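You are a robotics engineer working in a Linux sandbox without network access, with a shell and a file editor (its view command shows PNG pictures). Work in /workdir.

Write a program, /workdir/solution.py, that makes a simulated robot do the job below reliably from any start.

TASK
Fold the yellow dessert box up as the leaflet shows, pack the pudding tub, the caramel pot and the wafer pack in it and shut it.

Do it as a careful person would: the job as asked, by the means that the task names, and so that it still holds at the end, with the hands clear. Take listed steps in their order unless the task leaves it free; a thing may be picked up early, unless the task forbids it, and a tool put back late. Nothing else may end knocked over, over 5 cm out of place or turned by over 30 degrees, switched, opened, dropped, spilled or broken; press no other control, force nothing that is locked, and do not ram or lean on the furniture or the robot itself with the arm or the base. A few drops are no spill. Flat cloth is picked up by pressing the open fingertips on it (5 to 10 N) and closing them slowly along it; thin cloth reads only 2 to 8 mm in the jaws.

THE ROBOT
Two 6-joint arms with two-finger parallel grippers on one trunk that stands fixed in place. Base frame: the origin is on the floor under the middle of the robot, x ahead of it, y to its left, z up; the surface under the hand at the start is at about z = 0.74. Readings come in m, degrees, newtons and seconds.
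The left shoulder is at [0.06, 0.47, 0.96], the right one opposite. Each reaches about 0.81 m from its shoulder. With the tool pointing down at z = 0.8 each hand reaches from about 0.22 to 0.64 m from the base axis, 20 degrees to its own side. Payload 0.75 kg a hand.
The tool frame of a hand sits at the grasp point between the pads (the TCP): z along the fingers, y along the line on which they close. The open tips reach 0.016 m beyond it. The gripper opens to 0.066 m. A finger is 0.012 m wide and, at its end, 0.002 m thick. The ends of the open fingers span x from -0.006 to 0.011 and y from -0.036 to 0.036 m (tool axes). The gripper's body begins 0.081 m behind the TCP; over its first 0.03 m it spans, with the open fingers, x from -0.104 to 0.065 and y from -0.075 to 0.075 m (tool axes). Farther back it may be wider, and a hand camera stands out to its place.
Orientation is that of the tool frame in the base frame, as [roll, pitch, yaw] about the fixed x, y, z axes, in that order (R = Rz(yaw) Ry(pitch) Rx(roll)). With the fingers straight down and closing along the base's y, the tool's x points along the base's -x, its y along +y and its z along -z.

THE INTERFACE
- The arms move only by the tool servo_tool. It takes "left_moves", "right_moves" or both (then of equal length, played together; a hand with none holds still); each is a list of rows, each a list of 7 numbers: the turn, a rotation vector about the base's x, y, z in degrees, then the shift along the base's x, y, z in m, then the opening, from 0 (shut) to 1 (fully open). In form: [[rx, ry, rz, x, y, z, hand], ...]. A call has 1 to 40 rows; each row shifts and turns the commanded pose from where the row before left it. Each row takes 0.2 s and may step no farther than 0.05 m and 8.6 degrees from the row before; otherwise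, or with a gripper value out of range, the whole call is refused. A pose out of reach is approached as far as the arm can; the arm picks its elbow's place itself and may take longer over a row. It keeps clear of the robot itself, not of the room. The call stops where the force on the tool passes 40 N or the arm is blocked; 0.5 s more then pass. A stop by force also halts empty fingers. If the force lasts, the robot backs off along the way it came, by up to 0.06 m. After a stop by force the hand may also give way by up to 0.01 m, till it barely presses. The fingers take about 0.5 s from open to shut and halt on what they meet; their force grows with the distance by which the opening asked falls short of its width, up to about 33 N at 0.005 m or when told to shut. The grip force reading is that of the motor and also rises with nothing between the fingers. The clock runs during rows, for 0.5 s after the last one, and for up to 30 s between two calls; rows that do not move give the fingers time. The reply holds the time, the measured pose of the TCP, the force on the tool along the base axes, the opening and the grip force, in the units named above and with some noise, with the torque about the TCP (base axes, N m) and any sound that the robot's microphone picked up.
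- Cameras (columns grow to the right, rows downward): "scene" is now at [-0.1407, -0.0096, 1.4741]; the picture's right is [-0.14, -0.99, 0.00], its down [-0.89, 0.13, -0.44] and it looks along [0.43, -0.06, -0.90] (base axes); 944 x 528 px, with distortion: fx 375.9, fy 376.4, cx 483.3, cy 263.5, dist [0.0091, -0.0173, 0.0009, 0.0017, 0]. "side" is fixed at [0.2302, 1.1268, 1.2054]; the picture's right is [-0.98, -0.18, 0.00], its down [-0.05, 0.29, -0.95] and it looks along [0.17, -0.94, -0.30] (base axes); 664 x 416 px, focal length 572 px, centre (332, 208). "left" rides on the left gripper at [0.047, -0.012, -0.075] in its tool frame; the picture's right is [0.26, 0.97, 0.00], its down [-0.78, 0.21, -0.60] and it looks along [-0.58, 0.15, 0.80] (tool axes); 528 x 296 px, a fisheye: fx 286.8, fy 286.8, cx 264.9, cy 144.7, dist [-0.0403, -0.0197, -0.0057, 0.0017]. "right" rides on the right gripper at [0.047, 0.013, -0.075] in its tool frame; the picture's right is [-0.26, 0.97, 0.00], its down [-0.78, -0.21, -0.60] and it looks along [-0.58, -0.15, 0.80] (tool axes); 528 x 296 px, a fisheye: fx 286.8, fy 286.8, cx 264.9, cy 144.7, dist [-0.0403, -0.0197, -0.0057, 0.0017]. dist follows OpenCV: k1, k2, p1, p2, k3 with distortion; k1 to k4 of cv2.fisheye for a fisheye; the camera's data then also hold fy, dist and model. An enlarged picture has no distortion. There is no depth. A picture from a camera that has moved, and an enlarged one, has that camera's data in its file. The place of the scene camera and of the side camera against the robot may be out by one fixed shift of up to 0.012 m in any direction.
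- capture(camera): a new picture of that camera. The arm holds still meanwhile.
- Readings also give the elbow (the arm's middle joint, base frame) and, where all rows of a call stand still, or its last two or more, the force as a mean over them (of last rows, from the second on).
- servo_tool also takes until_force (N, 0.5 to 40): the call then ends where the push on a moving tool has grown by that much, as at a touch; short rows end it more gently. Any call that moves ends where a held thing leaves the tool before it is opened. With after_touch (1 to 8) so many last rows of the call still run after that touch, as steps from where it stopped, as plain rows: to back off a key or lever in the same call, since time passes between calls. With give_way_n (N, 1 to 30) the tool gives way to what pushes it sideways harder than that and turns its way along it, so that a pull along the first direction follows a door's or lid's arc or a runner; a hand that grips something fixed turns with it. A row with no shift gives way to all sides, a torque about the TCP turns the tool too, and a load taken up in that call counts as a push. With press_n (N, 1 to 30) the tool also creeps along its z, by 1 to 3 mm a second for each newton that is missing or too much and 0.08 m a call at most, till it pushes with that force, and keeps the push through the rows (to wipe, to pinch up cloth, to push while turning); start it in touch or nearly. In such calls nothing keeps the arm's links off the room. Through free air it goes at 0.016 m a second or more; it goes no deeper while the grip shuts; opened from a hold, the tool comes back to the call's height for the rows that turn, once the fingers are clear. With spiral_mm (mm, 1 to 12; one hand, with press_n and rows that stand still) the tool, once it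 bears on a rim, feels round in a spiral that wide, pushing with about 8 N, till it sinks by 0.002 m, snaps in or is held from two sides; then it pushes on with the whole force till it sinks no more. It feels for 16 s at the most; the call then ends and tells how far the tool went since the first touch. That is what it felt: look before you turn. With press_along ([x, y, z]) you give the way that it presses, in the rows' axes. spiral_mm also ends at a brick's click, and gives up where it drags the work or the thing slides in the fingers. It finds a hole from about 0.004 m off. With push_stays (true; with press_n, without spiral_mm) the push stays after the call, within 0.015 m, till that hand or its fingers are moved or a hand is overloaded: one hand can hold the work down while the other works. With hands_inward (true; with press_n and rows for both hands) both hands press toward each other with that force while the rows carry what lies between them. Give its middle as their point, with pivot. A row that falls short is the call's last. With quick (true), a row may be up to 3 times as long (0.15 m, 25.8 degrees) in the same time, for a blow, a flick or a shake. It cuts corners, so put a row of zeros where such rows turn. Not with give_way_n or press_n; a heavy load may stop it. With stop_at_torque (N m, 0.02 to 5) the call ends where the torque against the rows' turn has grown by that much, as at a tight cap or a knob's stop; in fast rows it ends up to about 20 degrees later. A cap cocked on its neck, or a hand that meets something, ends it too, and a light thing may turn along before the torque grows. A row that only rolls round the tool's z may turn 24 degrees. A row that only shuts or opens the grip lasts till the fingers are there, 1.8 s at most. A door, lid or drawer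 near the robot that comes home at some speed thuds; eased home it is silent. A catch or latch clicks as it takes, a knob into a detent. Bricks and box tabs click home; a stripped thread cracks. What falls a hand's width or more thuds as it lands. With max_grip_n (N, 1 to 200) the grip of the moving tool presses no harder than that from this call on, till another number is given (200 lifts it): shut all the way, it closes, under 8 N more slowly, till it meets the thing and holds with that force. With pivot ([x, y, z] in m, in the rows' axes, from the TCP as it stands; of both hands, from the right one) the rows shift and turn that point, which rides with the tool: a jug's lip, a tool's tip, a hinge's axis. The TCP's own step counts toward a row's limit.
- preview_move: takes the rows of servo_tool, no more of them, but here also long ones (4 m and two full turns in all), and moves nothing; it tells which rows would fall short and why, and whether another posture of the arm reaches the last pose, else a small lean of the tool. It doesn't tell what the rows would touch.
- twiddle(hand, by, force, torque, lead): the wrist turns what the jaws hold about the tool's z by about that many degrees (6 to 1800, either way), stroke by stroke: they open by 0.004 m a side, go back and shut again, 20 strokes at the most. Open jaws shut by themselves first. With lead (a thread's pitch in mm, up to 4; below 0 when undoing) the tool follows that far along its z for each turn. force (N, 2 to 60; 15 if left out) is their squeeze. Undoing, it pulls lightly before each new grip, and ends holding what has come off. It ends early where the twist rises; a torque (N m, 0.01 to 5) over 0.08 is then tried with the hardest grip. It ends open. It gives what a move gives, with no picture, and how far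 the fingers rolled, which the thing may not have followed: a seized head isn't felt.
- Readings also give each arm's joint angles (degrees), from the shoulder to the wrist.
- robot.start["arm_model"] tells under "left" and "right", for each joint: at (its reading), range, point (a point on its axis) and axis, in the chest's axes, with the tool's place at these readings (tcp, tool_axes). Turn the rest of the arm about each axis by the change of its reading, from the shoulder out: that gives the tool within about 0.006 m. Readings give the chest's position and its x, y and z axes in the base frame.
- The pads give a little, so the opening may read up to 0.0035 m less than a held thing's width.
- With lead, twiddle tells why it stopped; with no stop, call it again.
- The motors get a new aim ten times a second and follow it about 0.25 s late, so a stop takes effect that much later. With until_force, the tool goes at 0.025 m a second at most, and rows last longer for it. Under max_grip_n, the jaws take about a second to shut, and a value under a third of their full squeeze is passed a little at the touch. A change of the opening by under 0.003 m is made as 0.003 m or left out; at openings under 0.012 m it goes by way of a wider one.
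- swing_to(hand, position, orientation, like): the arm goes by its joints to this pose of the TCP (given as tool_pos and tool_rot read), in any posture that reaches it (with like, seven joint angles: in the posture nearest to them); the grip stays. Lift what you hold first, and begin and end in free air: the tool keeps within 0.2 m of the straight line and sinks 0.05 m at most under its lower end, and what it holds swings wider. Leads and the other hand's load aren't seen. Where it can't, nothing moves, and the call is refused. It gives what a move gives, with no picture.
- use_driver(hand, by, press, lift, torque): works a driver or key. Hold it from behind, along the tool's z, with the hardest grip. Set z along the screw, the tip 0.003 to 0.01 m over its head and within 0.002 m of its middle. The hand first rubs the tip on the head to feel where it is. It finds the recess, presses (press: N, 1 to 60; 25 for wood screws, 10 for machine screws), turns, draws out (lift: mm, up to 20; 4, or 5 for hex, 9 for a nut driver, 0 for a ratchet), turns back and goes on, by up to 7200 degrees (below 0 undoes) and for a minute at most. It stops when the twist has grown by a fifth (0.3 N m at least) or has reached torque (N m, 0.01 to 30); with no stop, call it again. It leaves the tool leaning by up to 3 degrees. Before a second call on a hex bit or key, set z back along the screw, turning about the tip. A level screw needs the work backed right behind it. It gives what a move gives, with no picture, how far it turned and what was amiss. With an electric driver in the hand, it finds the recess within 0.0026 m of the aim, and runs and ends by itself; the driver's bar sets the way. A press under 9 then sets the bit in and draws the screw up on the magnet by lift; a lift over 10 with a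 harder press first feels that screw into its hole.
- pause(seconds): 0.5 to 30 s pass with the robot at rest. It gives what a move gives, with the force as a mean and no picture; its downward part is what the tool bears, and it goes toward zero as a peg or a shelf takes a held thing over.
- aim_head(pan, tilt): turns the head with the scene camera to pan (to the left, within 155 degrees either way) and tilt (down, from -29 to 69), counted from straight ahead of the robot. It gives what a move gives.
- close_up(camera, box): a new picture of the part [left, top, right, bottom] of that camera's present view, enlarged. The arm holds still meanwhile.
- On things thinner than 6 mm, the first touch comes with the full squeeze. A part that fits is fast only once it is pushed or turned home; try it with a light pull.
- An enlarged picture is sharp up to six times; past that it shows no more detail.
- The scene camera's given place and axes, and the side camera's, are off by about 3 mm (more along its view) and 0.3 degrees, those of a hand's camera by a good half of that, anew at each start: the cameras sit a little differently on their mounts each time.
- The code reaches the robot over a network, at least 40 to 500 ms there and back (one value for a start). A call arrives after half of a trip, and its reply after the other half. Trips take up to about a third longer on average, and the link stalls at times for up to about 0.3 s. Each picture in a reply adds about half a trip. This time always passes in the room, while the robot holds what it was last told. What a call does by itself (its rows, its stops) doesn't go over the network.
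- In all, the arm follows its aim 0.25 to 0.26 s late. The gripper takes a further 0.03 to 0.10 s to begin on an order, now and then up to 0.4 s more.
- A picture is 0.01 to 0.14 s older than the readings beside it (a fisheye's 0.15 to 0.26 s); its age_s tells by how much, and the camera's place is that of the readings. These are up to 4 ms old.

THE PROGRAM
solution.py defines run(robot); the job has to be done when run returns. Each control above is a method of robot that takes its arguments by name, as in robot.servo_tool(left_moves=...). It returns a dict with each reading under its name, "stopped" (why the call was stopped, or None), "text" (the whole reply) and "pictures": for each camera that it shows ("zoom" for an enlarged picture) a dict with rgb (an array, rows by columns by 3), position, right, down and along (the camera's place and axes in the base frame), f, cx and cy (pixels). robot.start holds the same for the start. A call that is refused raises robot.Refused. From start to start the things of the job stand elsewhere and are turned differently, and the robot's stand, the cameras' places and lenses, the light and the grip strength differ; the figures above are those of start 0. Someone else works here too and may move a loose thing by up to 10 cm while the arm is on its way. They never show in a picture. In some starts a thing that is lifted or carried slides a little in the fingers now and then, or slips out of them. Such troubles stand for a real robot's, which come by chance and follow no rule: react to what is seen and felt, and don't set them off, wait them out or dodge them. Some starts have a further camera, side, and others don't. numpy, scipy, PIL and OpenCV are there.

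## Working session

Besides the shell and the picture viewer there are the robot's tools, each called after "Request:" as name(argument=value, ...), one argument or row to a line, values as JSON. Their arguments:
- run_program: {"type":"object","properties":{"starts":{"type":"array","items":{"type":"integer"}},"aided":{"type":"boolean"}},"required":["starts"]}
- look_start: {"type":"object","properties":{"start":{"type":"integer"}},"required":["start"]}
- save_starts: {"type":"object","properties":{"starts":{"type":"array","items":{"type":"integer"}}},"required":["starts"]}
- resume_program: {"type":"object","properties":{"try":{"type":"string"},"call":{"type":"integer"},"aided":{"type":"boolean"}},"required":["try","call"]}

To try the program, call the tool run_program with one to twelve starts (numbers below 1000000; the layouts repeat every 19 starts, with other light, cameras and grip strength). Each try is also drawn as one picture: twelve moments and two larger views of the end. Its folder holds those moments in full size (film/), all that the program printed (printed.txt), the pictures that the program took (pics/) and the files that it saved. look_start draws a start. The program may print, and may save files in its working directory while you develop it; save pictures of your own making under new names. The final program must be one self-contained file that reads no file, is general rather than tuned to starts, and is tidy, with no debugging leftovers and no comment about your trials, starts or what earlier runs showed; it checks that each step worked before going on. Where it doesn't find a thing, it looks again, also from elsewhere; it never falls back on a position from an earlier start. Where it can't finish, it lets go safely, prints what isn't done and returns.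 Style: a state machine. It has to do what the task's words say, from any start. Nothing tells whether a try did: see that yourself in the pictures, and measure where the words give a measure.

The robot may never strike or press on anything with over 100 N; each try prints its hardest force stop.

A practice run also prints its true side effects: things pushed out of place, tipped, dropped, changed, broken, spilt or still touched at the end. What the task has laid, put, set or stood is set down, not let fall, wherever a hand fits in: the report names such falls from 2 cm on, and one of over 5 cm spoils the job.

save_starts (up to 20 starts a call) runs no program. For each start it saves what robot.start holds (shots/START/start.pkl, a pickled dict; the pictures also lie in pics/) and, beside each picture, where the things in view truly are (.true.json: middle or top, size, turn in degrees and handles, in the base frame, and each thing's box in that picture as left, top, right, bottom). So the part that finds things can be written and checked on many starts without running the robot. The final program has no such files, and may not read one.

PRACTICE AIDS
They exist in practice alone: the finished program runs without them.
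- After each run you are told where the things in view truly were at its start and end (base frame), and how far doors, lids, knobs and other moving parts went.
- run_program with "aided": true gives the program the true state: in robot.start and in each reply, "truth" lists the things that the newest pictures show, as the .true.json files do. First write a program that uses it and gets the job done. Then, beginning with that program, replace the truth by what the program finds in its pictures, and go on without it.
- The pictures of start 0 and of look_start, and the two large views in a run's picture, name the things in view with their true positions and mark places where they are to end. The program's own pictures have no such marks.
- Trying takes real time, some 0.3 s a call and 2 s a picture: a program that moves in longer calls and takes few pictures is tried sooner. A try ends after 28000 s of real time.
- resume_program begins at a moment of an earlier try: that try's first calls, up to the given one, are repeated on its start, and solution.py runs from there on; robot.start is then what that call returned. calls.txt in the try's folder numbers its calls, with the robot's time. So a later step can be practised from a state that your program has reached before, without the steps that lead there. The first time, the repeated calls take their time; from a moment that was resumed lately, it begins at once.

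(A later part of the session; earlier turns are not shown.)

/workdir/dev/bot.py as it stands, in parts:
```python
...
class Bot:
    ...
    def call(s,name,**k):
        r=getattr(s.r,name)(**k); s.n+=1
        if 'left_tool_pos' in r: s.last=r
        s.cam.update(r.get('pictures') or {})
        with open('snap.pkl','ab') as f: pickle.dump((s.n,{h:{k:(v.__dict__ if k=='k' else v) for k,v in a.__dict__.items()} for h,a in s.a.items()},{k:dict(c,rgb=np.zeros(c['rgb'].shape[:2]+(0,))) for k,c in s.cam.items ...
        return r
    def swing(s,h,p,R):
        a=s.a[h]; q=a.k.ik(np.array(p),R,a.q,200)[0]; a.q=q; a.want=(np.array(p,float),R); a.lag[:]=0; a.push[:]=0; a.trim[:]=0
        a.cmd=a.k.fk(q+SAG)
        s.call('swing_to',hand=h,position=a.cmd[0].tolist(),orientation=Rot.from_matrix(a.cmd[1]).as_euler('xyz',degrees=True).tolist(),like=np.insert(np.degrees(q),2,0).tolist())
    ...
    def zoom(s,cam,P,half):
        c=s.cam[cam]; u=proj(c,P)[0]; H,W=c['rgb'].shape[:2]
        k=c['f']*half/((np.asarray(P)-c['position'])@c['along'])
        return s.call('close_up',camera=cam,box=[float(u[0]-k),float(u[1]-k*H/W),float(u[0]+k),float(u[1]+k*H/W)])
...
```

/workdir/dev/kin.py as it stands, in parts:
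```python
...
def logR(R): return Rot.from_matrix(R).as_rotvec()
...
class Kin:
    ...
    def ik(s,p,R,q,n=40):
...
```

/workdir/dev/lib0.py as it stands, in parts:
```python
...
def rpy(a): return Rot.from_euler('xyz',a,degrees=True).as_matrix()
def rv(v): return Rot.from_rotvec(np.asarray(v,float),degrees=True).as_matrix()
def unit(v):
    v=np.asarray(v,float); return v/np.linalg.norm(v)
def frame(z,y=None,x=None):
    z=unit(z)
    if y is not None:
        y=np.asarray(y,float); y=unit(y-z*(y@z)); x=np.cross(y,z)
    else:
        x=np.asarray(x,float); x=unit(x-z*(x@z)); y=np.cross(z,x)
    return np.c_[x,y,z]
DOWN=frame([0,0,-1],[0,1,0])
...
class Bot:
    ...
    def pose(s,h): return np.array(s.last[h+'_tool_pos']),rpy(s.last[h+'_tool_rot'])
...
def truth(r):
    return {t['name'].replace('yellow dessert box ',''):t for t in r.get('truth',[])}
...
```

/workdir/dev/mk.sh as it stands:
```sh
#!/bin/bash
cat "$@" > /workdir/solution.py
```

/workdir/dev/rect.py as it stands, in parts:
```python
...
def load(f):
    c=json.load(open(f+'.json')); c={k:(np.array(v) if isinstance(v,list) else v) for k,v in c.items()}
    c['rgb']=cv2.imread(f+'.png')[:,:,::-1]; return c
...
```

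View /tmp/m.png

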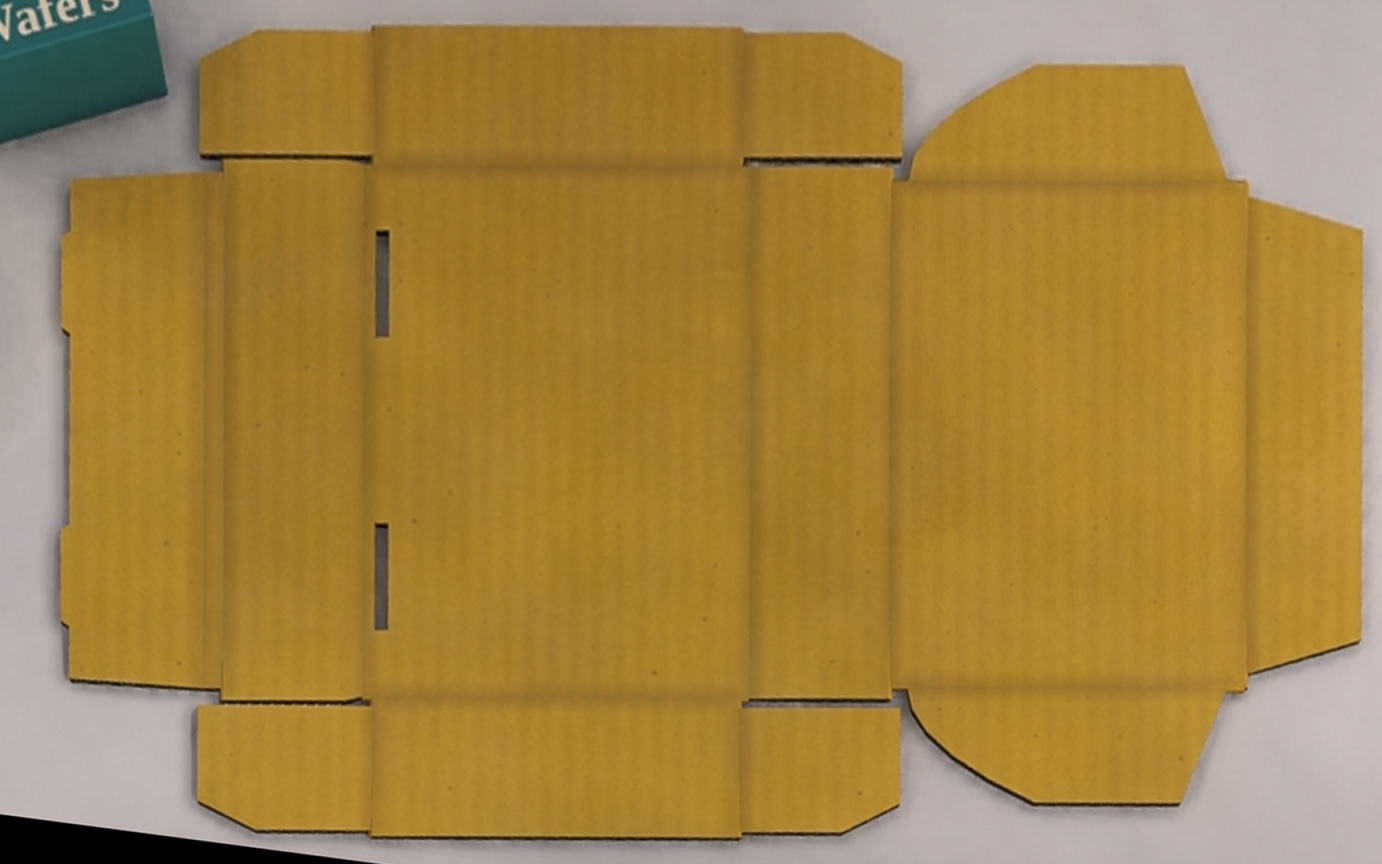

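```bash
cd /workdir/dev; cat > e9.py <<'E'
def run(robot):
    b=Bot(robot); rng=np.random.default_rng(1)
    c=np.array(truth(robot.start)['yellow dessert box']['centre']) if 'yellow dessert box' in truth(robot.start) else None
    log=[]
    for h,sg in(('left',1),('right',-1)):
        o='right' if h=='left' else 'left'
        b.swing(o,[0.3,-sg*0.45,1.05],DOWN)
        a=b.a[h]; cam=robot.start['pictures'][h]; p0,R0=np.array(robot.start[h+'_tool_pos']),rpy(robot.start[h+'_tool_rot'])
        off=R0.T@(np.array(cam['position'])-p0); al=unit(R0.T@(np.array(cam['along'])-0.2*np.array(cam['down'])))
        n=0
        while n<22:
            z=[rng.uniform(-0.8,0.9),-sg*rng.uniform(-0.2,1.3),-1]; t=rng.uniform(-np.pi,np.pi)
            R=frame(z,y=[np.cos(t),np.sin(t),0]); d=R@al
            if d[2]>-0.7: continue
            tg=c+[rng.uniform(-.03,.03),rng.uniform(-.08,.06),0]; p=tg-rng.uniform(0.2,0.27)*d-R@off
            pts=p+np.array([[x,y,zz] for x in(-.11,.07) for y in(-.08,.08) for zz in(-.08,-.2)]+[[0,.04,.02],[0,-.04,.02]])@R.T
            if pts[:,2].min()<0.82 or pts[:,0].max()>c[0]+0.2 or ((pts[:,0]<0.22)&(pts[:,2]<0.87)).any(): continue
            q,e=a.k.ik(p,R,a.k.q0,200)
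            if e>1e-4 or abs(q[3])>1.9 or abs(q[5])>2.9 or q[2]<0.35: continue
            try: b.swing(h,p,R)
            except robot.Refused as ex: print(ex); continue
            b.call('pause',seconds=0.5); r=b.call('capture',camera=h); n+=1
            log.append((h,r))
    b.swing('right',[0.3,-0.45,1.05],DOWN); b.call('aim_head',pan=-5,tilt=52); log.append(('scene',b.call('capture',camera='scene')))
    log.append(('zoom',b.zoom('scene',c+[0,-.05,0],0.3)))
    pickle.dump((robot.start,log),open('cal.pkl','wb'))
E
./mk.sh lib0.py kin.py bot.py e9.py
```

```text
(no output)
```

Request:
run_program(
  starts=[0,6,3],
  aided=true,
)

```text
start 0: the program ran to its end; ended at 140 s after 138 calls; force stops 0; side effects: none; picture: runs/016_start0/film.png
truly, at the start (base frame, m): yellow dessert box middle [0.397, -0.026, 0.757], turned 180.0 degrees; pudding tub middle [0.434, 0.217, 0.772], turned -55.0 degrees; yellow dessert box inside top [0.397, -0.028, 0.759], turned 180.0 degrees; caramel pot middle [0.306, 0.31, 0.772], turned 4.0 degrees; wafer pack middle [0.524, 0.146, 0.772], turned -74.0 degrees; yellow dessert box back wall middle [0.396, -0.117, 0.757], turned to -0.0 degrees (shut 90.0, open 0.0); yellow dessert box right back ear middle [0.28, -0.115, 0.757], turned to 0.0 degrees (shut 90.0, open 0.0); yellow dessert box inner wall middle [0.398, 0.119, 0.757], turned to 0.0 degrees (shut 90.0, open 0.0); yellow dessert box right side middle [0.281, -0.025, 0.757], turned to 0.0 degrees (shut 90.0, open 0.0); yellow dessert box wall top middle [0.398, 0.092, 0.757], turned to -0.0 degrees (shut 90.0, open 0.0); white prep board middle [0.397, -0.028, 0.748], turned -90.0 degrees; yellow dessert box right lid wing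 middle [0.29, -0.204, 0.757], turned to 0.0 degrees (shut 90.0, open 0.0); yellow dessert box lid middle [0.395, -0.202, 0.757], turned to 0.0 degrees (shut 90.0, open 0.0); yellow dessert box right front ear middle [0.282, 0.067, 0.757], turned to -0.0 degrees (shut 90.0, open 0.0); yellow dessert box front wall middle [0.397, 0.065, 0.757], turned to -0.0 degrees (shut 90.0, open 0.0); yellow dessert box left back ear middle [0.511, -0.117, 0.757], turned to 0.0 degrees (shut 90.0, open 0.0)
truly, at the end (base frame, m): yellow dessert box middle [0.397, -0.026, 0.757], turned 180.0 degrees; pudding tub middle [0.434, 0.217, 0.772], turned -55.0 degrees; yellow dessert box inside top [0.397, -0.028, 0.759], turned 180.0 degrees; caramel pot middle [0.306, 0.31, 0.772], turned 4.0 degrees; wafer pack middle [0.524, 0.146, 0.772], turned -74.0 degrees; yellow dessert box lid flap middle [0.394, -0.283, 0.757], turned to 0.0 degrees (shut 90.0, open 0.0); yellow dessert box right lid wing middle [0.29, -0.204, 0.757], turned to 0.0 degrees (shut 90.0, open 0.0); yellow dessert box lid middle [0.395, -0.202, 0.757], turned to 0.0 degrees (shut 90.0, open 0.0); yellow dessert box inner wall middle [0.398, 0.119, 0.757], turned to 0.0 degrees (shut 90.0, open 0.0); yellow dessert box right front ear middle [0.282, 0.067, 0.757], turned to -0.0 degrees (shut 90.0, open 0.0); yellow dessert box wall top middle [0.398, 0.092, 0.757], turned to -0.0 degrees (shut 90.0, open 0.0); yellow dessert box left lid wing middle [0.5, -0.206, 0.757], turned to 0.0 degrees (shut 90.0, open 0.0); yellow dessert box front wall middle [0.397, 0.065, 0.757], turned to -0.0 degrees (shut 90.0, open 0.0)
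truly, parts that move: yellow dessert box back wall turns from 90 (shut) to 0 (open) degrees: -0 at the start, -0 to -0 on the way, -0 at the end; yellow dessert box right back ear turns from 90 (shut) to 0 (open) degrees: 0 at the start, 0 to 0 on the way, 0 at the end; yellow dessert box inner wall turns from 90 (shut) to 0 (open) degrees: 0 at the start, 0 to 0 on the way, 0 at the end; yellow dessert box right side turns from 90 (shut) to 0 (open) degrees: 0 at the start, 0 to 0 on the way, 0 at the end; yellow dessert box wall top turns from 90 (shut) to 0 (open) degrees: -0 at the start, -0 to -0 on the way, -0 at the end; yellow dessert box right lid wing turns from 90 (shut) to 0 (open) degrees: 0 at the start, 0 to 0 on the way, 0 at the end; yellow dessert box lid turns from 90 (shut) to 0 (open) degrees: 0 at the start, 0 to 0 on the way, 0 at the end; yellow dessert box right front ear turns from 90 (shut) to 0 (open) degrees: -0 at the start, -0 to -0 on the way, -0 at the end

start 6: the program ran to its end; ended at 159 s after 139 calls; force stops 0; side effects: none; picture: runs/016_start6/film.png
truly, at the start (base frame, m): yellow dessert box middle [0.497, -0.063, 0.757], turned -180.0 degrees; pudding tub middle [0.426, 0.154, 0.772], turned -130.0 degrees; yellow dessert box inside top [0.497, -0.064, 0.759], turned -180.0 degrees; caramel pot middle [0.588, 0.296, 0.772], turned 57.0 degrees; wafer pack middle [0.445, 0.28, 0.772], turned -143.0 degrees; yellow dessert box right side middle [0.381, -0.063, 0.757], turned to 0.0 degrees (shut 90.0, open 0.0); yellow dessert box right front ear middle [0.381, 0.029, 0.757], turned to -0.0 degrees (shut 90.0, open 0.0); yellow dessert box right back ear middle [0.382, -0.153, 0.757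], turned to 0.0 degrees (shut 90.0, open 0.0); white prep board middle [0.497, -0.064, 0.748], turned -90.0 degrees; yellow dessert box front wall middle [0.496, 0.028, 0.757], turned to -0.0 degrees (shut 90.0, open 0.0); yellow dessert box wall top middle [0.496, 0.056, 0.757], turned to -0.0 degrees (shut 90.0, open 0.0); yellow dessert box back wall middle [0.497, -0.153, 0.757], turned to -0.0 degrees (shut 90.0, open 0.0); yellow dessert box inner wall middle [0.496, 0.083, 0.757], turned to 0.0 degrees (shut 90.0, open 0.0); yellow dessert box right lid wing middle [0.392, -0.242, 0.757], turned to 0.0 degrees (shut 90.0, open 0.0); yellow dessert box lid middle [0.497, -0.239, 0.757], turned to 0.0 degrees (shut 90.0, open 0.0); yellow dessert box left side middle [0.612, -0.062, 0.757], turned to 0.0 degrees (shut 90.0, open 0.0)
truly, at the end (base frame, m): yellow dessert box middle [0.497, -0.063, 0.757], turned -180.0 degrees; pudding tub middle [0.426, 0.154, 0.772], turned -130.0 degrees; yellow dessert box inside top [0.497, -0.064, 0.759], turned -180.0 degrees; caramel pot middle [0.588, 0.296, 0.772], turned 57.0 degrees; wafer pack middle [0.445, 0.28, 0.772], turned -143.0 degrees; yellow dessert box right lid wing middle [0.392, -0.242, 0.757], turned to 0.0 degrees (shut 90.0, open 0.0); yellow dessert box lid flap middle [0.498, -0.32, 0.757], turned to 0.0 degrees (shut 90.0, open 0.0); yellow dessert box lid middle [0.497, -0.239, 0.757], turned to 0.0 degrees (shut 90.0, open 0.0); yellow dessert box right back ear middle [0.382, -0.153, 0.757], turned to 0.0 degrees (shut 90.0, open 0.0); yellow dessert box back wall middle [0.497, -0.153, 0.757], turned to -0.0 degrees (shut 90.0, open 0.0)
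truly, parts that move: yellow dessert box right side turns from 90 (shut) to 0 (open) degrees: 0 at the start, 0 to 0 on the way, 0 at the end; yellow dessert box right front ear turns from 90 (shut) to 0 (open) degrees: -0 at the start, -0 to -0 on the way, -0 at the end; yellow dessert box right back ear turns from 90 (shut) to 0 (open) degrees: 0 at the start, 0 to 0 on the way, 0 at the end; yellow dessert box front wall turns from 90 (shut) to 0 (open) degrees: -0 at the start, -0 to -0 on the way, -0 at the end; yellow dessert box wall top turns from 90 (shut) to 0 (open) degrees: -0 at the start, -0 to -0 on the way, -0 at the end; yellow dessert box back wall turns from 90 (shut) to 0 (open) degrees: -0 at the start, -0 to -0 on the way, -0 at the end; yellow dessert box inner wall turns from 90 (shut) to 0 (open) degrees: 0 at the start, 0 to 0 on the way, 0 at the end; yellow dessert box right lid wing turns from 90 (shut) to 0 (open) degrees: 0 at the start, 0 to 0 on the way, 0 at the end
it found no way there; nothing moved

start 3: the program ran to its end; ended at 141 s after 138 calls; force stops 0; side effects: none; picture: runs/016_start3/film.png
truly, at the start (base frame, m): yellow dessert box middle [0.445, -0.038, 0.757], turned -179.0 degrees; pudding tub middle [0.307, 0.147, 0.772], turned -135.0 degrees; yellow dessert box inside top [0.445, -0.04, 0.759], turned -179.0 degrees; caramel pot middle [0.568, 0.239, 0.772], turned 138.0 degrees; wafer pack middle [0.409, 0.225, 0.772], turned 167.0 degrees; yellow dessert box right side middle [0.329, -0.039, 0.757], turned to 0.0 degrees (shut 90.0, open 0.0); yellow dessert box right back ear middle [0.33, -0.13, 0.757], turned to 0.0 degrees (shut 90.0, open 0.0); yellow dessert box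 back wall middle [0.446, -0.129, 0.757], turned to -0.0 degrees (shut 90.0, open 0.0); yellow dessert box right front ear middle [0.328, 0.053, 0.757], turned to -0.0 degrees (shut 90.0, open 0.0); white prep board middle [0.445, -0.04, 0.748], turned -89.0 degrees; yellow dessert box right lid wing middle [0.342, -0.218, 0.757], turned to 0.0 degrees (shut 90.0, open 0.0); yellow dessert box front wall middle [0.444, 0.053, 0.757], turned to -0.0 degrees (shut 90.0, open 0.0); yellow dessert box wall top middle [0.444, 0.08, 0.757], turned to -0.0 degrees (shut 90.0, open 0.0); yellow dessert box lid middle [0.447, -0.214, 0.757], turned to 0.0 degrees (shut 90.0, open 0.0); yellow dessert box inner wall middle [0.443, 0.107, 0.757], turned to 0.0 degrees (shut 90.0, open 0.0); yellow dessert box left side middle [0.561, -0.037, 0.757], turned to 0.0 degrees (shut 90.0, open 0.0)
truly, at the end (base frame, m): yellow dessert box middle [0.445, -0.038, 0.757], turned -179.0 degrees; pudding tub middle [0.307, 0.147, 0.772], turned -135.0 degrees; yellow dessert box inside top [0.445, -0.04, 0.759], turned -179.0 degrees; caramel pot middle [0.568, 0.239, 0.772], turned 138.0 degrees; wafer pack middle [0.409, 0.225, 0.772], turned 167.0 degrees; yellow dessert box lid flap middle [0.448, -0.295, 0.757], turned to 0.0 degrees (shut 90.0, open 0.0); yellow dessert box right lid wing middle [0.342, -0.218, 0.757], turned to 0.0 degrees (shut 90.0, open 0.0); yellow dessert box lid middle [0.447, -0.214, 0.757], turned to 0.0 degrees (shut 90.0, open 0.0); yellow dessert box right front ear middle [0.328, 0.053, 0.757], turned to -0.0 degrees (shut 90.0, open 0.0); yellow dessert box inner wall middle [0.443, 0.107, 0.757], turned to 0.0 degrees (shut 90.0, open 0.0)
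truly, parts that move: yellow dessert box right side turns from 90 (shut) to 0 (open) degrees: 0 at the start, 0 to 0 on the way, 0 at the end; yellow dessert box right back ear turns from 90 (shut) to 0 (open) degrees: 0 at the start, 0 to 0 on the way, 0 at the end; yellow dessert box back wall turns from 90 (shut) to 0 (open) degrees: -0 at the start, -0 to -0 on the way, -0 at the end; yellow dessert box right front ear turns from 90 (shut) to 0 (open) degrees: -0 at the start, -0 to -0 on the way, -0 at the end; yellow dessert box right lid wing turns from 90 (shut) to 0 (open) degrees: 0 at the start, 0 to 0 on the way, 0 at the end; yellow dessert box front wall turns from 90 (shut) to 0 (open) degrees: -0 at the start, -0 to -0 on the way, -0 at the end; yellow dessert box wall top turns from 90 (shut) to 0 (open) degrees: -0 at the start, -0 to -0 on the way, -0 at the end; yellow dessert box lid turns from 90 (shut) to 0 (open) degrees: 0 at the start, 0 to 0 on the way, 0 at the end
```

```bash
cd /workdir/dev; cat > vis0.py <<'E'
class Camera:
    """One picture with its lens and pose."""
    def __init__(self, pic):
        self.rgb = np.asarray(pic['rgb'])
        self.p = np.array(pic['position'], float)
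        self.R = Rot.from_matrix(np.array([pic['right'], pic['down'], pic['along']], float).T).as_matrix()
        self.f = np.array([pic['f'], pic.get('fy', pic['f'])], float)
        self.c = np.array([pic['cx'], pic['cy']], float) - 0.5
        self.k = np.array(pic['dist'], float) if pic.get('dist') is not None else None
        self.fisheye = pic.get('model') == 'fisheye'
        self.size = np.array(self.rgb.shape[1::-1])

    def image(self, Q):
        """Pixels of points that are given in the camera's axes."""
        if self.fisheye:
            r = np.hypot(Q[:, 0], Q[:, 1]) + 1e-12
            t = np.minimum(np.arctan2(r, Q[:, 2]), 1.3)
            xy = Q[:, :2] * (t * (1 + np.polyval(np.r_[self.k[::-1], 0], t * t)) / r)[:, None]
        else:
            xy = Q[:, :2] / np.maximum(Q[:, 2:], 1e-3)
            if self.k is not None:
                k1, k2, p1, p2, k3 = self.k
                x, y = xy.T
                s = np.minimum(x * x + y * y, 2.5)
                g = 1 + s * (k1 + s * (k2 + s * k3))
                xy = np.c_[x * g + 2 * p1 * x * y + p2 * (s + 2 * x * x), y * g + p1 * (s + 2 * y * y) + 2 * p2 * x * y]
        return xy * self.f + self.c

    def project(self, P):
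        return self.image((np.atleast_2d(P) - self.p) @ self.R)

    def sees(self, px, margin=2):
        return ((px >= margin) & (px <= self.size - 1 - margin)).all(-1)

def sample(img, px):
    px = np.asarray(px, np.float32)
    flat = px.reshape(-1, 2); n=len(flat)
    pad = np.resize(flat, (-(-n // 1000) * 1000, 2)).reshape(-1, 1000, 2)
    out = cv2.remap(img, pad, None, cv2.INTER_LINEAR, borderMode=cv2.BORDER_REPLICATE)
    return out.reshape((-1,) + img.shape[2:])[:n].reshape(px.shape[:-1] + img.shape[2:])
HALF=[(32,168),(35,171),(67,171),(70,168),(86,168),(89,116),(94,116),(94,68),None,(95.3,65),(95.3,123),(128,123),(137.7,103.5),(137.7,64.5),(139.7,64.5),(139.7,-63.5),(137.7,-64.5),(137.7,-98.5),(128,-118),(95.3,-118),None,(87.5,-121.7),(93.3,-122.8),(99.8,-126.7),(110.7,-137.4),(118.7,-149.3),(126.6,-164.4),(126.6,-215.5),(87.5,-231.8),(87.5,-238),(82,-239),(70,-277)]
def outline(step=5):
    segs=[((-32,168),(32,168)),((70,-277),(-70,-277))]
    for a,b in zip(HALF,HALF[1:]):
        if a and b and a not in[(94,116),(95.3,65)]: segs+=[(a,b),((-b[0],b[1]),(-a[0],a[1]))]
    P=[];N=[];I=[]
    for k,(a,b) in enumerate(segs):
        a,b=np.array(a,float),np.array(b,float); L=np.linalg.norm(b-a)
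        if L<8: continue
        n=int(L/step); t=(b-a)/L
        for i in range(n): P.append(a+t*(2+(L-4)*(i+.5)/n)); N.append([-t[1],t[0]]); I.append(k)
    return np.array(P)/1000,np.array(N),np.array(I),segs
def yellow(rgb):
    f=rgb.astype(np.float32); return np.minimum(f[...,0],1.3*f[...,1])-f[...,2]
def edges(cam,Y,P,N,reach):
    px=cam.project(P); T=np.cross([0,0,1],N); t=cam.project(P+0.001*T)-px; n=np.c_[t[:,1],-t[:,0]]; n/=np.linalg.norm(n,axis=1)[:,None]+1e-12
    n*=np.sign(((cam.project(P+0.001*N)-px)*n).sum(1))[:,None]
    s=np.arange(-reach-3,reach+3.1,0.5); q=px[:,None]+s[None,:,None]*n[:,None]; y=sample(Y,q); br=sample(cam.rgb.astype(np.float32).max(2),q+4*n[:,None])
    d=y[:,2:-10]-y[:,10:-2]; d1=y[:,4:-8]-y[:,8:-4]
    ok=(d>0.55*y[:,2:-10])&(d>30)&(br[:,6:-6]>0.6*y[:,2:-10])&cam.sees(q[:,6:-6],3)
    sc=np.where(ok,d1,0); j=sc.argmax(1); i=np.arange(len(j)); good=(sc[i,j]>0)&(j>0)&(j<sc.shape[1]-1)
    j=np.clip(j,1,sc.shape[1]-2); a,b,c=d1[i,j-1],d1[i,j],d1[i,j+1]
    off=s[6:-6][j]+0.25*np.clip((a-c)/np.minimum(a-2*b+c,-1e-6),-1,1)
    return good,px+off[:,None]*n,n
def fit_cam(cam,P,N,reaches=(30,20,12,6,4,3,3)):
    from scipy.optimize import least_squares
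    Y=yellow(cam.rgb); p0,R0=cam.p.copy(),cam.R.copy(); x=np.zeros(6)
    def put(x): cam.p=p0+x[:3]; cam.R=Rot.from_rotvec(x[3:]).as_matrix()@R0
    for r in reaches:
        g,q,n=edges(cam,Y,P,N,r)
        def res(x):
            put(x); return np.r_[((cam.project(P[g])-q[g])*n[g]).sum(1),x[:3]/0.01*r/6,x[3:]/0.06*r/6]
        o=least_squares(res,x,loss='cauchy',f_scale=max(0.4,r/6),x_scale=[.01]*3+[.05]*3); x=o.x; e=res(x)[:-6]
    return g,q,n,e,np.linalg.inv(o.jac.T@o.jac)
E
cat > an9.py <<'E'
exec(open('lib0.py').read()); exec(open('kin.py').read()); exec(open('vis0.py').read())
import sys
out={}
for st in (0,6,3):
    start,log=pickle.load(open(f'../runs/016_start{st}/cal.pkl','rb'))
    T=truth(log[-2][1]); c=np.array(T['yellow dessert box']['centre']); ax=np.array(T['front wall']['axis']) if 'front wall' in T else None
    d=np.array(T['inner wall']['centre'])-np.array(T['lid flap']['centre'] if 'lid flap' in T else T['lid']['centre']); yaw=np.arctan2(-d[0],d[1])
    P2,N2,I,segs=outline(); Rz=rv([0,0,np.degrees(yaw)])
    P=np.c_[P2,np.zeros(len(P2))]@Rz.T+[c[0],c[1],0.759]; N=np.c_[N2,np.zeros(len(P2))]@Rz.T
    ims=[]; out[st]=[]
    for h,r in log:
        if h not in('left','right'): continue
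        cam=Camera(r['pictures'][h]); p0,R0=cam.p.copy(),cam.R.copy()
        g,q,n,e,C=fit_cam(cam,P,N)
        dR=cam.R@R0.T; tp=np.array(r[h+'_tool_pos']); tt=cam.p+dR@(tp-p0)
        print(st,h,g.sum(),'rms %.2f'%np.sqrt(np.mean(np.minimum(e*e,4))),'dtcp',np.round((tt-tp)*1000,1),'drot',np.round(np.degrees(logR(dR)),1),'tool',np.round(rpy(r[h+'_tool_rot']).T@np.degrees(logR(dR)),1),'sd',np.round(np.sqrt(np.diag(C)[:3]).max()*300,1))
        out[st].append(dict(h=h,r={k:v for k,v in r.items() if k not in('pictures','truth')},p0=p0,R0=R0,p=cam.p,R=cam.R,C=C,g=g,q=q,n=n,e=e,P=P,I=I,pic=dict(r['pictures'][h],rgb=np.zeros((296,528,0)))))
        im=cam.rgb[:,:,::-1].copy()
        for u,k in zip(cam.project(P),g): cv2.circle(im,tuple(np.round(u).astype(int).tolist()),1,(0,0,255) if k else (255,0,0),-1)
        ims.append(im)
    out[st]=(dict(start,pictures=None),out[st])
    if st==0: cv2.imwrite('/tmp/m.png',np.vstack([np.hstack(ims[i:i+3]) for i in (0,3,22,25)]))
pickle.dump(out,open('/tmp/cal9.pkl','wb'))
E
python an9.py | head -48
```

```text
Traceback (most recent call last):
  File "/workdir/dev/an9.py", line 15, in <module>
    dR=cam.R@R0.T; tp=np.array(r[h+'_tool_pos']); tt=cam.p+dR@(tp-p0)
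                               ~^^^^^^^^^^^^^^^
KeyError: 'left_tool_pos'
```

View /tmp/m.png

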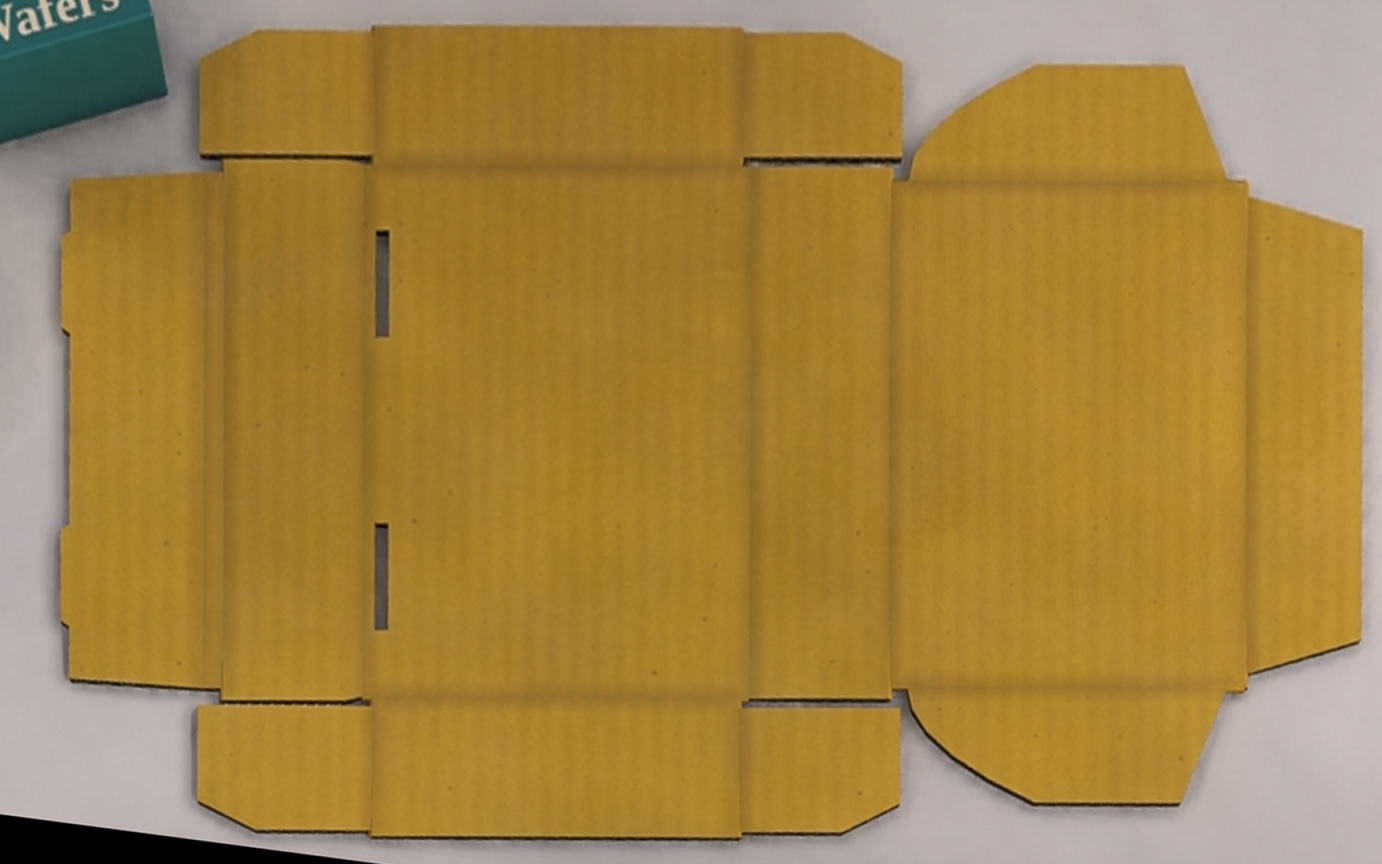

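```bash
cd /workdir/dev; python - <<'E'
s=open('an9.py').read()
s=s.replace("    ims=[]; out[st]=[]\n","""    ims=[]; out[st]=[]; snaps=[]
    with open(f'../runs/016_start{st}/snap.pkl','rb') as f:
        try:
            while 1: snaps.append(pickle.load(f))
        except EOFError: pass
""")
s=s.replace("        cam=Camera(r['pictures'][h]);","""        sn=[x for x in snaps if np.allclose(x[2][h]['position'],r['pictures'][h]['position'])][0]; r=dict(sn[3],pictures=r['pictures'])
        cam=Camera(r['pictures'][h]);""")
open('an9.py','w').write(s)
E
python an9.py | head -46
```

```text
0 left 104 rms 0.43 dtcp [1.4 0.2 3.9] drot [-1.4  1.3  1.2] tool [-0.   0.8 -2.1] sd 0.7
0 left 119 rms 0.19 dtcp [ 2.7 -1.9  4.8] drot [-1.1  0.7  1.8] tool [ 1.  -0.3 -2. ] sd 0.4
0 left 127 rms 0.35 dtcp [-2.3 -0.7  1.1] drot [-1.5  1.   0.9] tool [ 0.1 -1.4 -1.4] sd 0.4
0 left 133 rms 0.37 dtcp [-2.8 -0.7  0.3] drot [-1.5  0.8  1. ] tool [-0.3 -1.3 -1.4] sd 0.3
0 left 134 rms 0.24 dtcp [-1.4 -2.9  4. ] drot [-1.2  0.   1.4] tool [ 0.4 -1.4 -1.1] sd 0.4
0 left 75 rms 0.29 dtcp [1.7 0.8 3. ] drot [-1.6  0.6  1.2] tool [ 0.6  0.8 -1.9] sd 0.6
0 left 92 rms 0.22 dtcp [ 2.  -0.6  2.8] drot [-1.4  0.5  1.3] tool [ 0.6  1.6 -0.9] sd 1.5
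0 left 83 rms 0.29 dtcp [3.  0.1 2.8] drot [-1.3  0.3  1.5] tool [ 0.3  1.5 -1.2] sd 1.5
0 left 82 rms 0.39 dtcp [3.7 0.6 2.9] drot [-1.2  0.4  1.6] tool [ 0.6  1.5 -1.3] sd 0.6
0 left 96 rms 0.36 dtcp [2.8 0.1 2.7] drot [-1.5  0.6  1.3] tool [ 0.3  1.3 -1.6] sd 1.2
0 left 116 rms 0.26 dtcp [-0.5 -0.1  2.1] drot [-1.5  0.6  0.8] tool [-0.9  1.  -1.2] sd 0.7
0 left 91 rms 0.35 dtcp [3.3 1.9 2.6] drot [-1.3  0.3  1.7] tool [ 0.5  1.  -1.8] sd 0.6
0 left 106 rms 0.28 dtcp [2.8 2.1 2.9] drot [-1.3  0.4  1.6] tool [ 0.4  1.1 -1.7] sd 0.6
0 left 49 rms 0.94 dtcp [-19.7   1.4  20.5] drot [ 1.8 -4.9  5. ] tool [ 7.  -1.9  0. ] sd 5.2
0 left 92 rms 0.17 dtcp [ 2.4 -2.3  3.7] drot [-1.1  0.4  1.4] tool [ 1.5  0.4 -1. ] sd 1.3
0 left 89 rms 0.59 dtcp [15.2 -2.6  0.6] drot [-0.4  4.2  0.2] tool [-3.5 -0.8 -2.1] sd 1.2
0 left 137 rms 0.41 dtcp [ 0.   6.9 -1. ] drot [-0.5  0.7  1.8] tool [ 0.8 -0.  -1.8] sd 0.2
0 left 80 rms 0.64 dtcp [5.7 0.5 2.4] drot [-0.9  0.8  1.5] tool [ 0.9  1.1 -1.4] sd 0.5
0 left 73 rms 0.37 dtcp [4.4 4.8 1.1] drot [-0.8  0.5  1.9] tool [ 1.   0.5 -1.8] sd 1.3
0 left 126 rms 0.39 dtcp [-0.6 -2.2  3.6] drot [-1.2  0.3  1.5] tool [ 0.1 -1.7 -1. ] sd 0.4
0 left 129 rms 0.25 dtcp [1.9 1.5 2.1] drot [-1.4  0.5  1.5] tool [-1.   0.8 -1.7] sd 0.3
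0 left 109 rms 0.31 dtcp [-0.6 -1.1  1.9] drot [-1.1  0.6  1.1] tool [-0.7  0.7 -1.4] sd 0.5
0 right 120 rms 0.48 dtcp [ 1.1 -4.9 -0.7] drot [ 1.5  1.5 -1.5] tool [0.4 0.4 2.5] sd 0.5
0 right 132 rms 0.17 dtcp [4.2 0.1 2.3] drot [ 2.1  0.8 -1.6] tool [ 0.5 -1.1  2.5] sd 0.3
0 right 73 rms 0.57 dtcp [ 2.9 -5.2  4.1] drot [ 1.7  1.7 -0.8] tool [0.4 2.1 1.4] sd 0.9
0 right 76 rms 0.52 dtcp [ 3.  -5.9  0.6] drot [ 1.6  1.1 -1.6] tool [-0.6  0.9  2.2] sd 1.4
0 right 129 rms 0.32 dtcp [ 3.3 -0.3  0.9] drot [ 2.2  1.  -1.9] tool [ 1.4 -0.5  2.6] sd 0.4
0 right 153 rms 0.52 dtcp [ 2.1 -1.3  1.1] drot [ 2.4  0.8 -1.6] tool [ 1.8 -0.3  2.4] sd 0.2
0 right 105 rms 0.30 dtcp [-0.1 -1.6 -1.8] drot [ 2.2  1.6 -1.1] tool [ 1.1 -2.   2. ] sd 0.4
0 right 115 rms 0.40 dtcp [ 2.6 -3.5  1.5] drot [ 2.1  0.7 -1.2] tool [-0.5  1.9  1.6] sd 0.8
0 right 120 rms 0.45 dtcp [2.7 3.1 0.7] drot [ 2.5  0.9 -0.7] tool [ 1.  -2.5  0.8] sd 0.7
0 right 55 rms 0.62 dtcp [ 36.3 -12.5   4.7] drot [ 6.2 11.5 -0.7] tool [-10.2   7.5  -3.1] sd 1.6
0 right 124 rms 0.33 dtcp [4.3 3.  0.7] drot [ 2.   0.7 -1.1] tool [-2.  -1.1  0.8] sd 0.7
0 right 101 rms 0.29 dtcp [3.1 2.1 1.6] drot [ 2.2  0.  -1.1] tool [-1.5 -1.5  1.2] sd 0.8
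0 right 88 rms 0.18 dtcp [ 6.5 -0.2  0.3] drot [2.6 0.9 0.1] tool [-2.3 -1.6 -0. ] sd 0.4
0 right 26 rms 0.55 dtcp [3.7 0.  1.2] drot [ 0.1 -1.  -0.1] tool [ 0.4 -0.9  0.2] sd 6.0
0 right 26 rms 0.40 dtcp [5.6 3.  3.6] drot [ 1.6  0.3 -0.5] tool [-1.3 -0.8  0.6] sd 6.3
0 right 26 rms 0.50 dtcp [ 3.8 63.6  6.9] drot [ 1.9 -1.8  1.4] tool [-0.5 -2.7 -1.2] sd 7.3
0 right 27 rms 1.28 dtcp [ -0.3 -15.1  57.5] drot [-2.9 -3.  -7.6] tool [ 2.4 -0.4  8.3] sd 9.9
0 right 111 rms 0.30 dtcp [4.4 2.8 1. ] drot [ 2.1  0.9 -1.3] tool [-1.8 -1.5  1.3] sd 0.6
0 right 116 rms 0.36 dtcp [0.2 0.8 0.4] drot [ 2.5  1.3 -0.9] tool [ 2.5 -1.5  0.6] sd 0.7
0 right 82 rms 0.58 dtcp [ 0.5 -3.7  0.9] drot [ 2.1 -0.1 -1.5] tool [0.5 1.5 2. ] sd 0.6
0 right 67 rms 0.28 dtcp [ 2.5 -7.1  3.3] drot [ 3.7 -0.5 -0.8] tool [-3.4  0.8  1.6] sd 1.4
0 right 82 rms 0.26 dtcp [-1.3 -1.3 -2.8] drot [ 2.2  1.4 -1.1] tool [ 1.2 -1.7  2. ] sd 0.9Traceback (most recent call last):
  File "/workdir/dev/an9.py", line 7, in <module>
    d=np.array(T['inner wall']['centre'])-np.array(T['lid flap']['centre'] if 'lid flap' in T else T['lid']['centre']); yaw=np.arctan2(-d[0],d[1])
               ~^^^^^^^^^^^^^^
KeyError: 'inner wall'
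```

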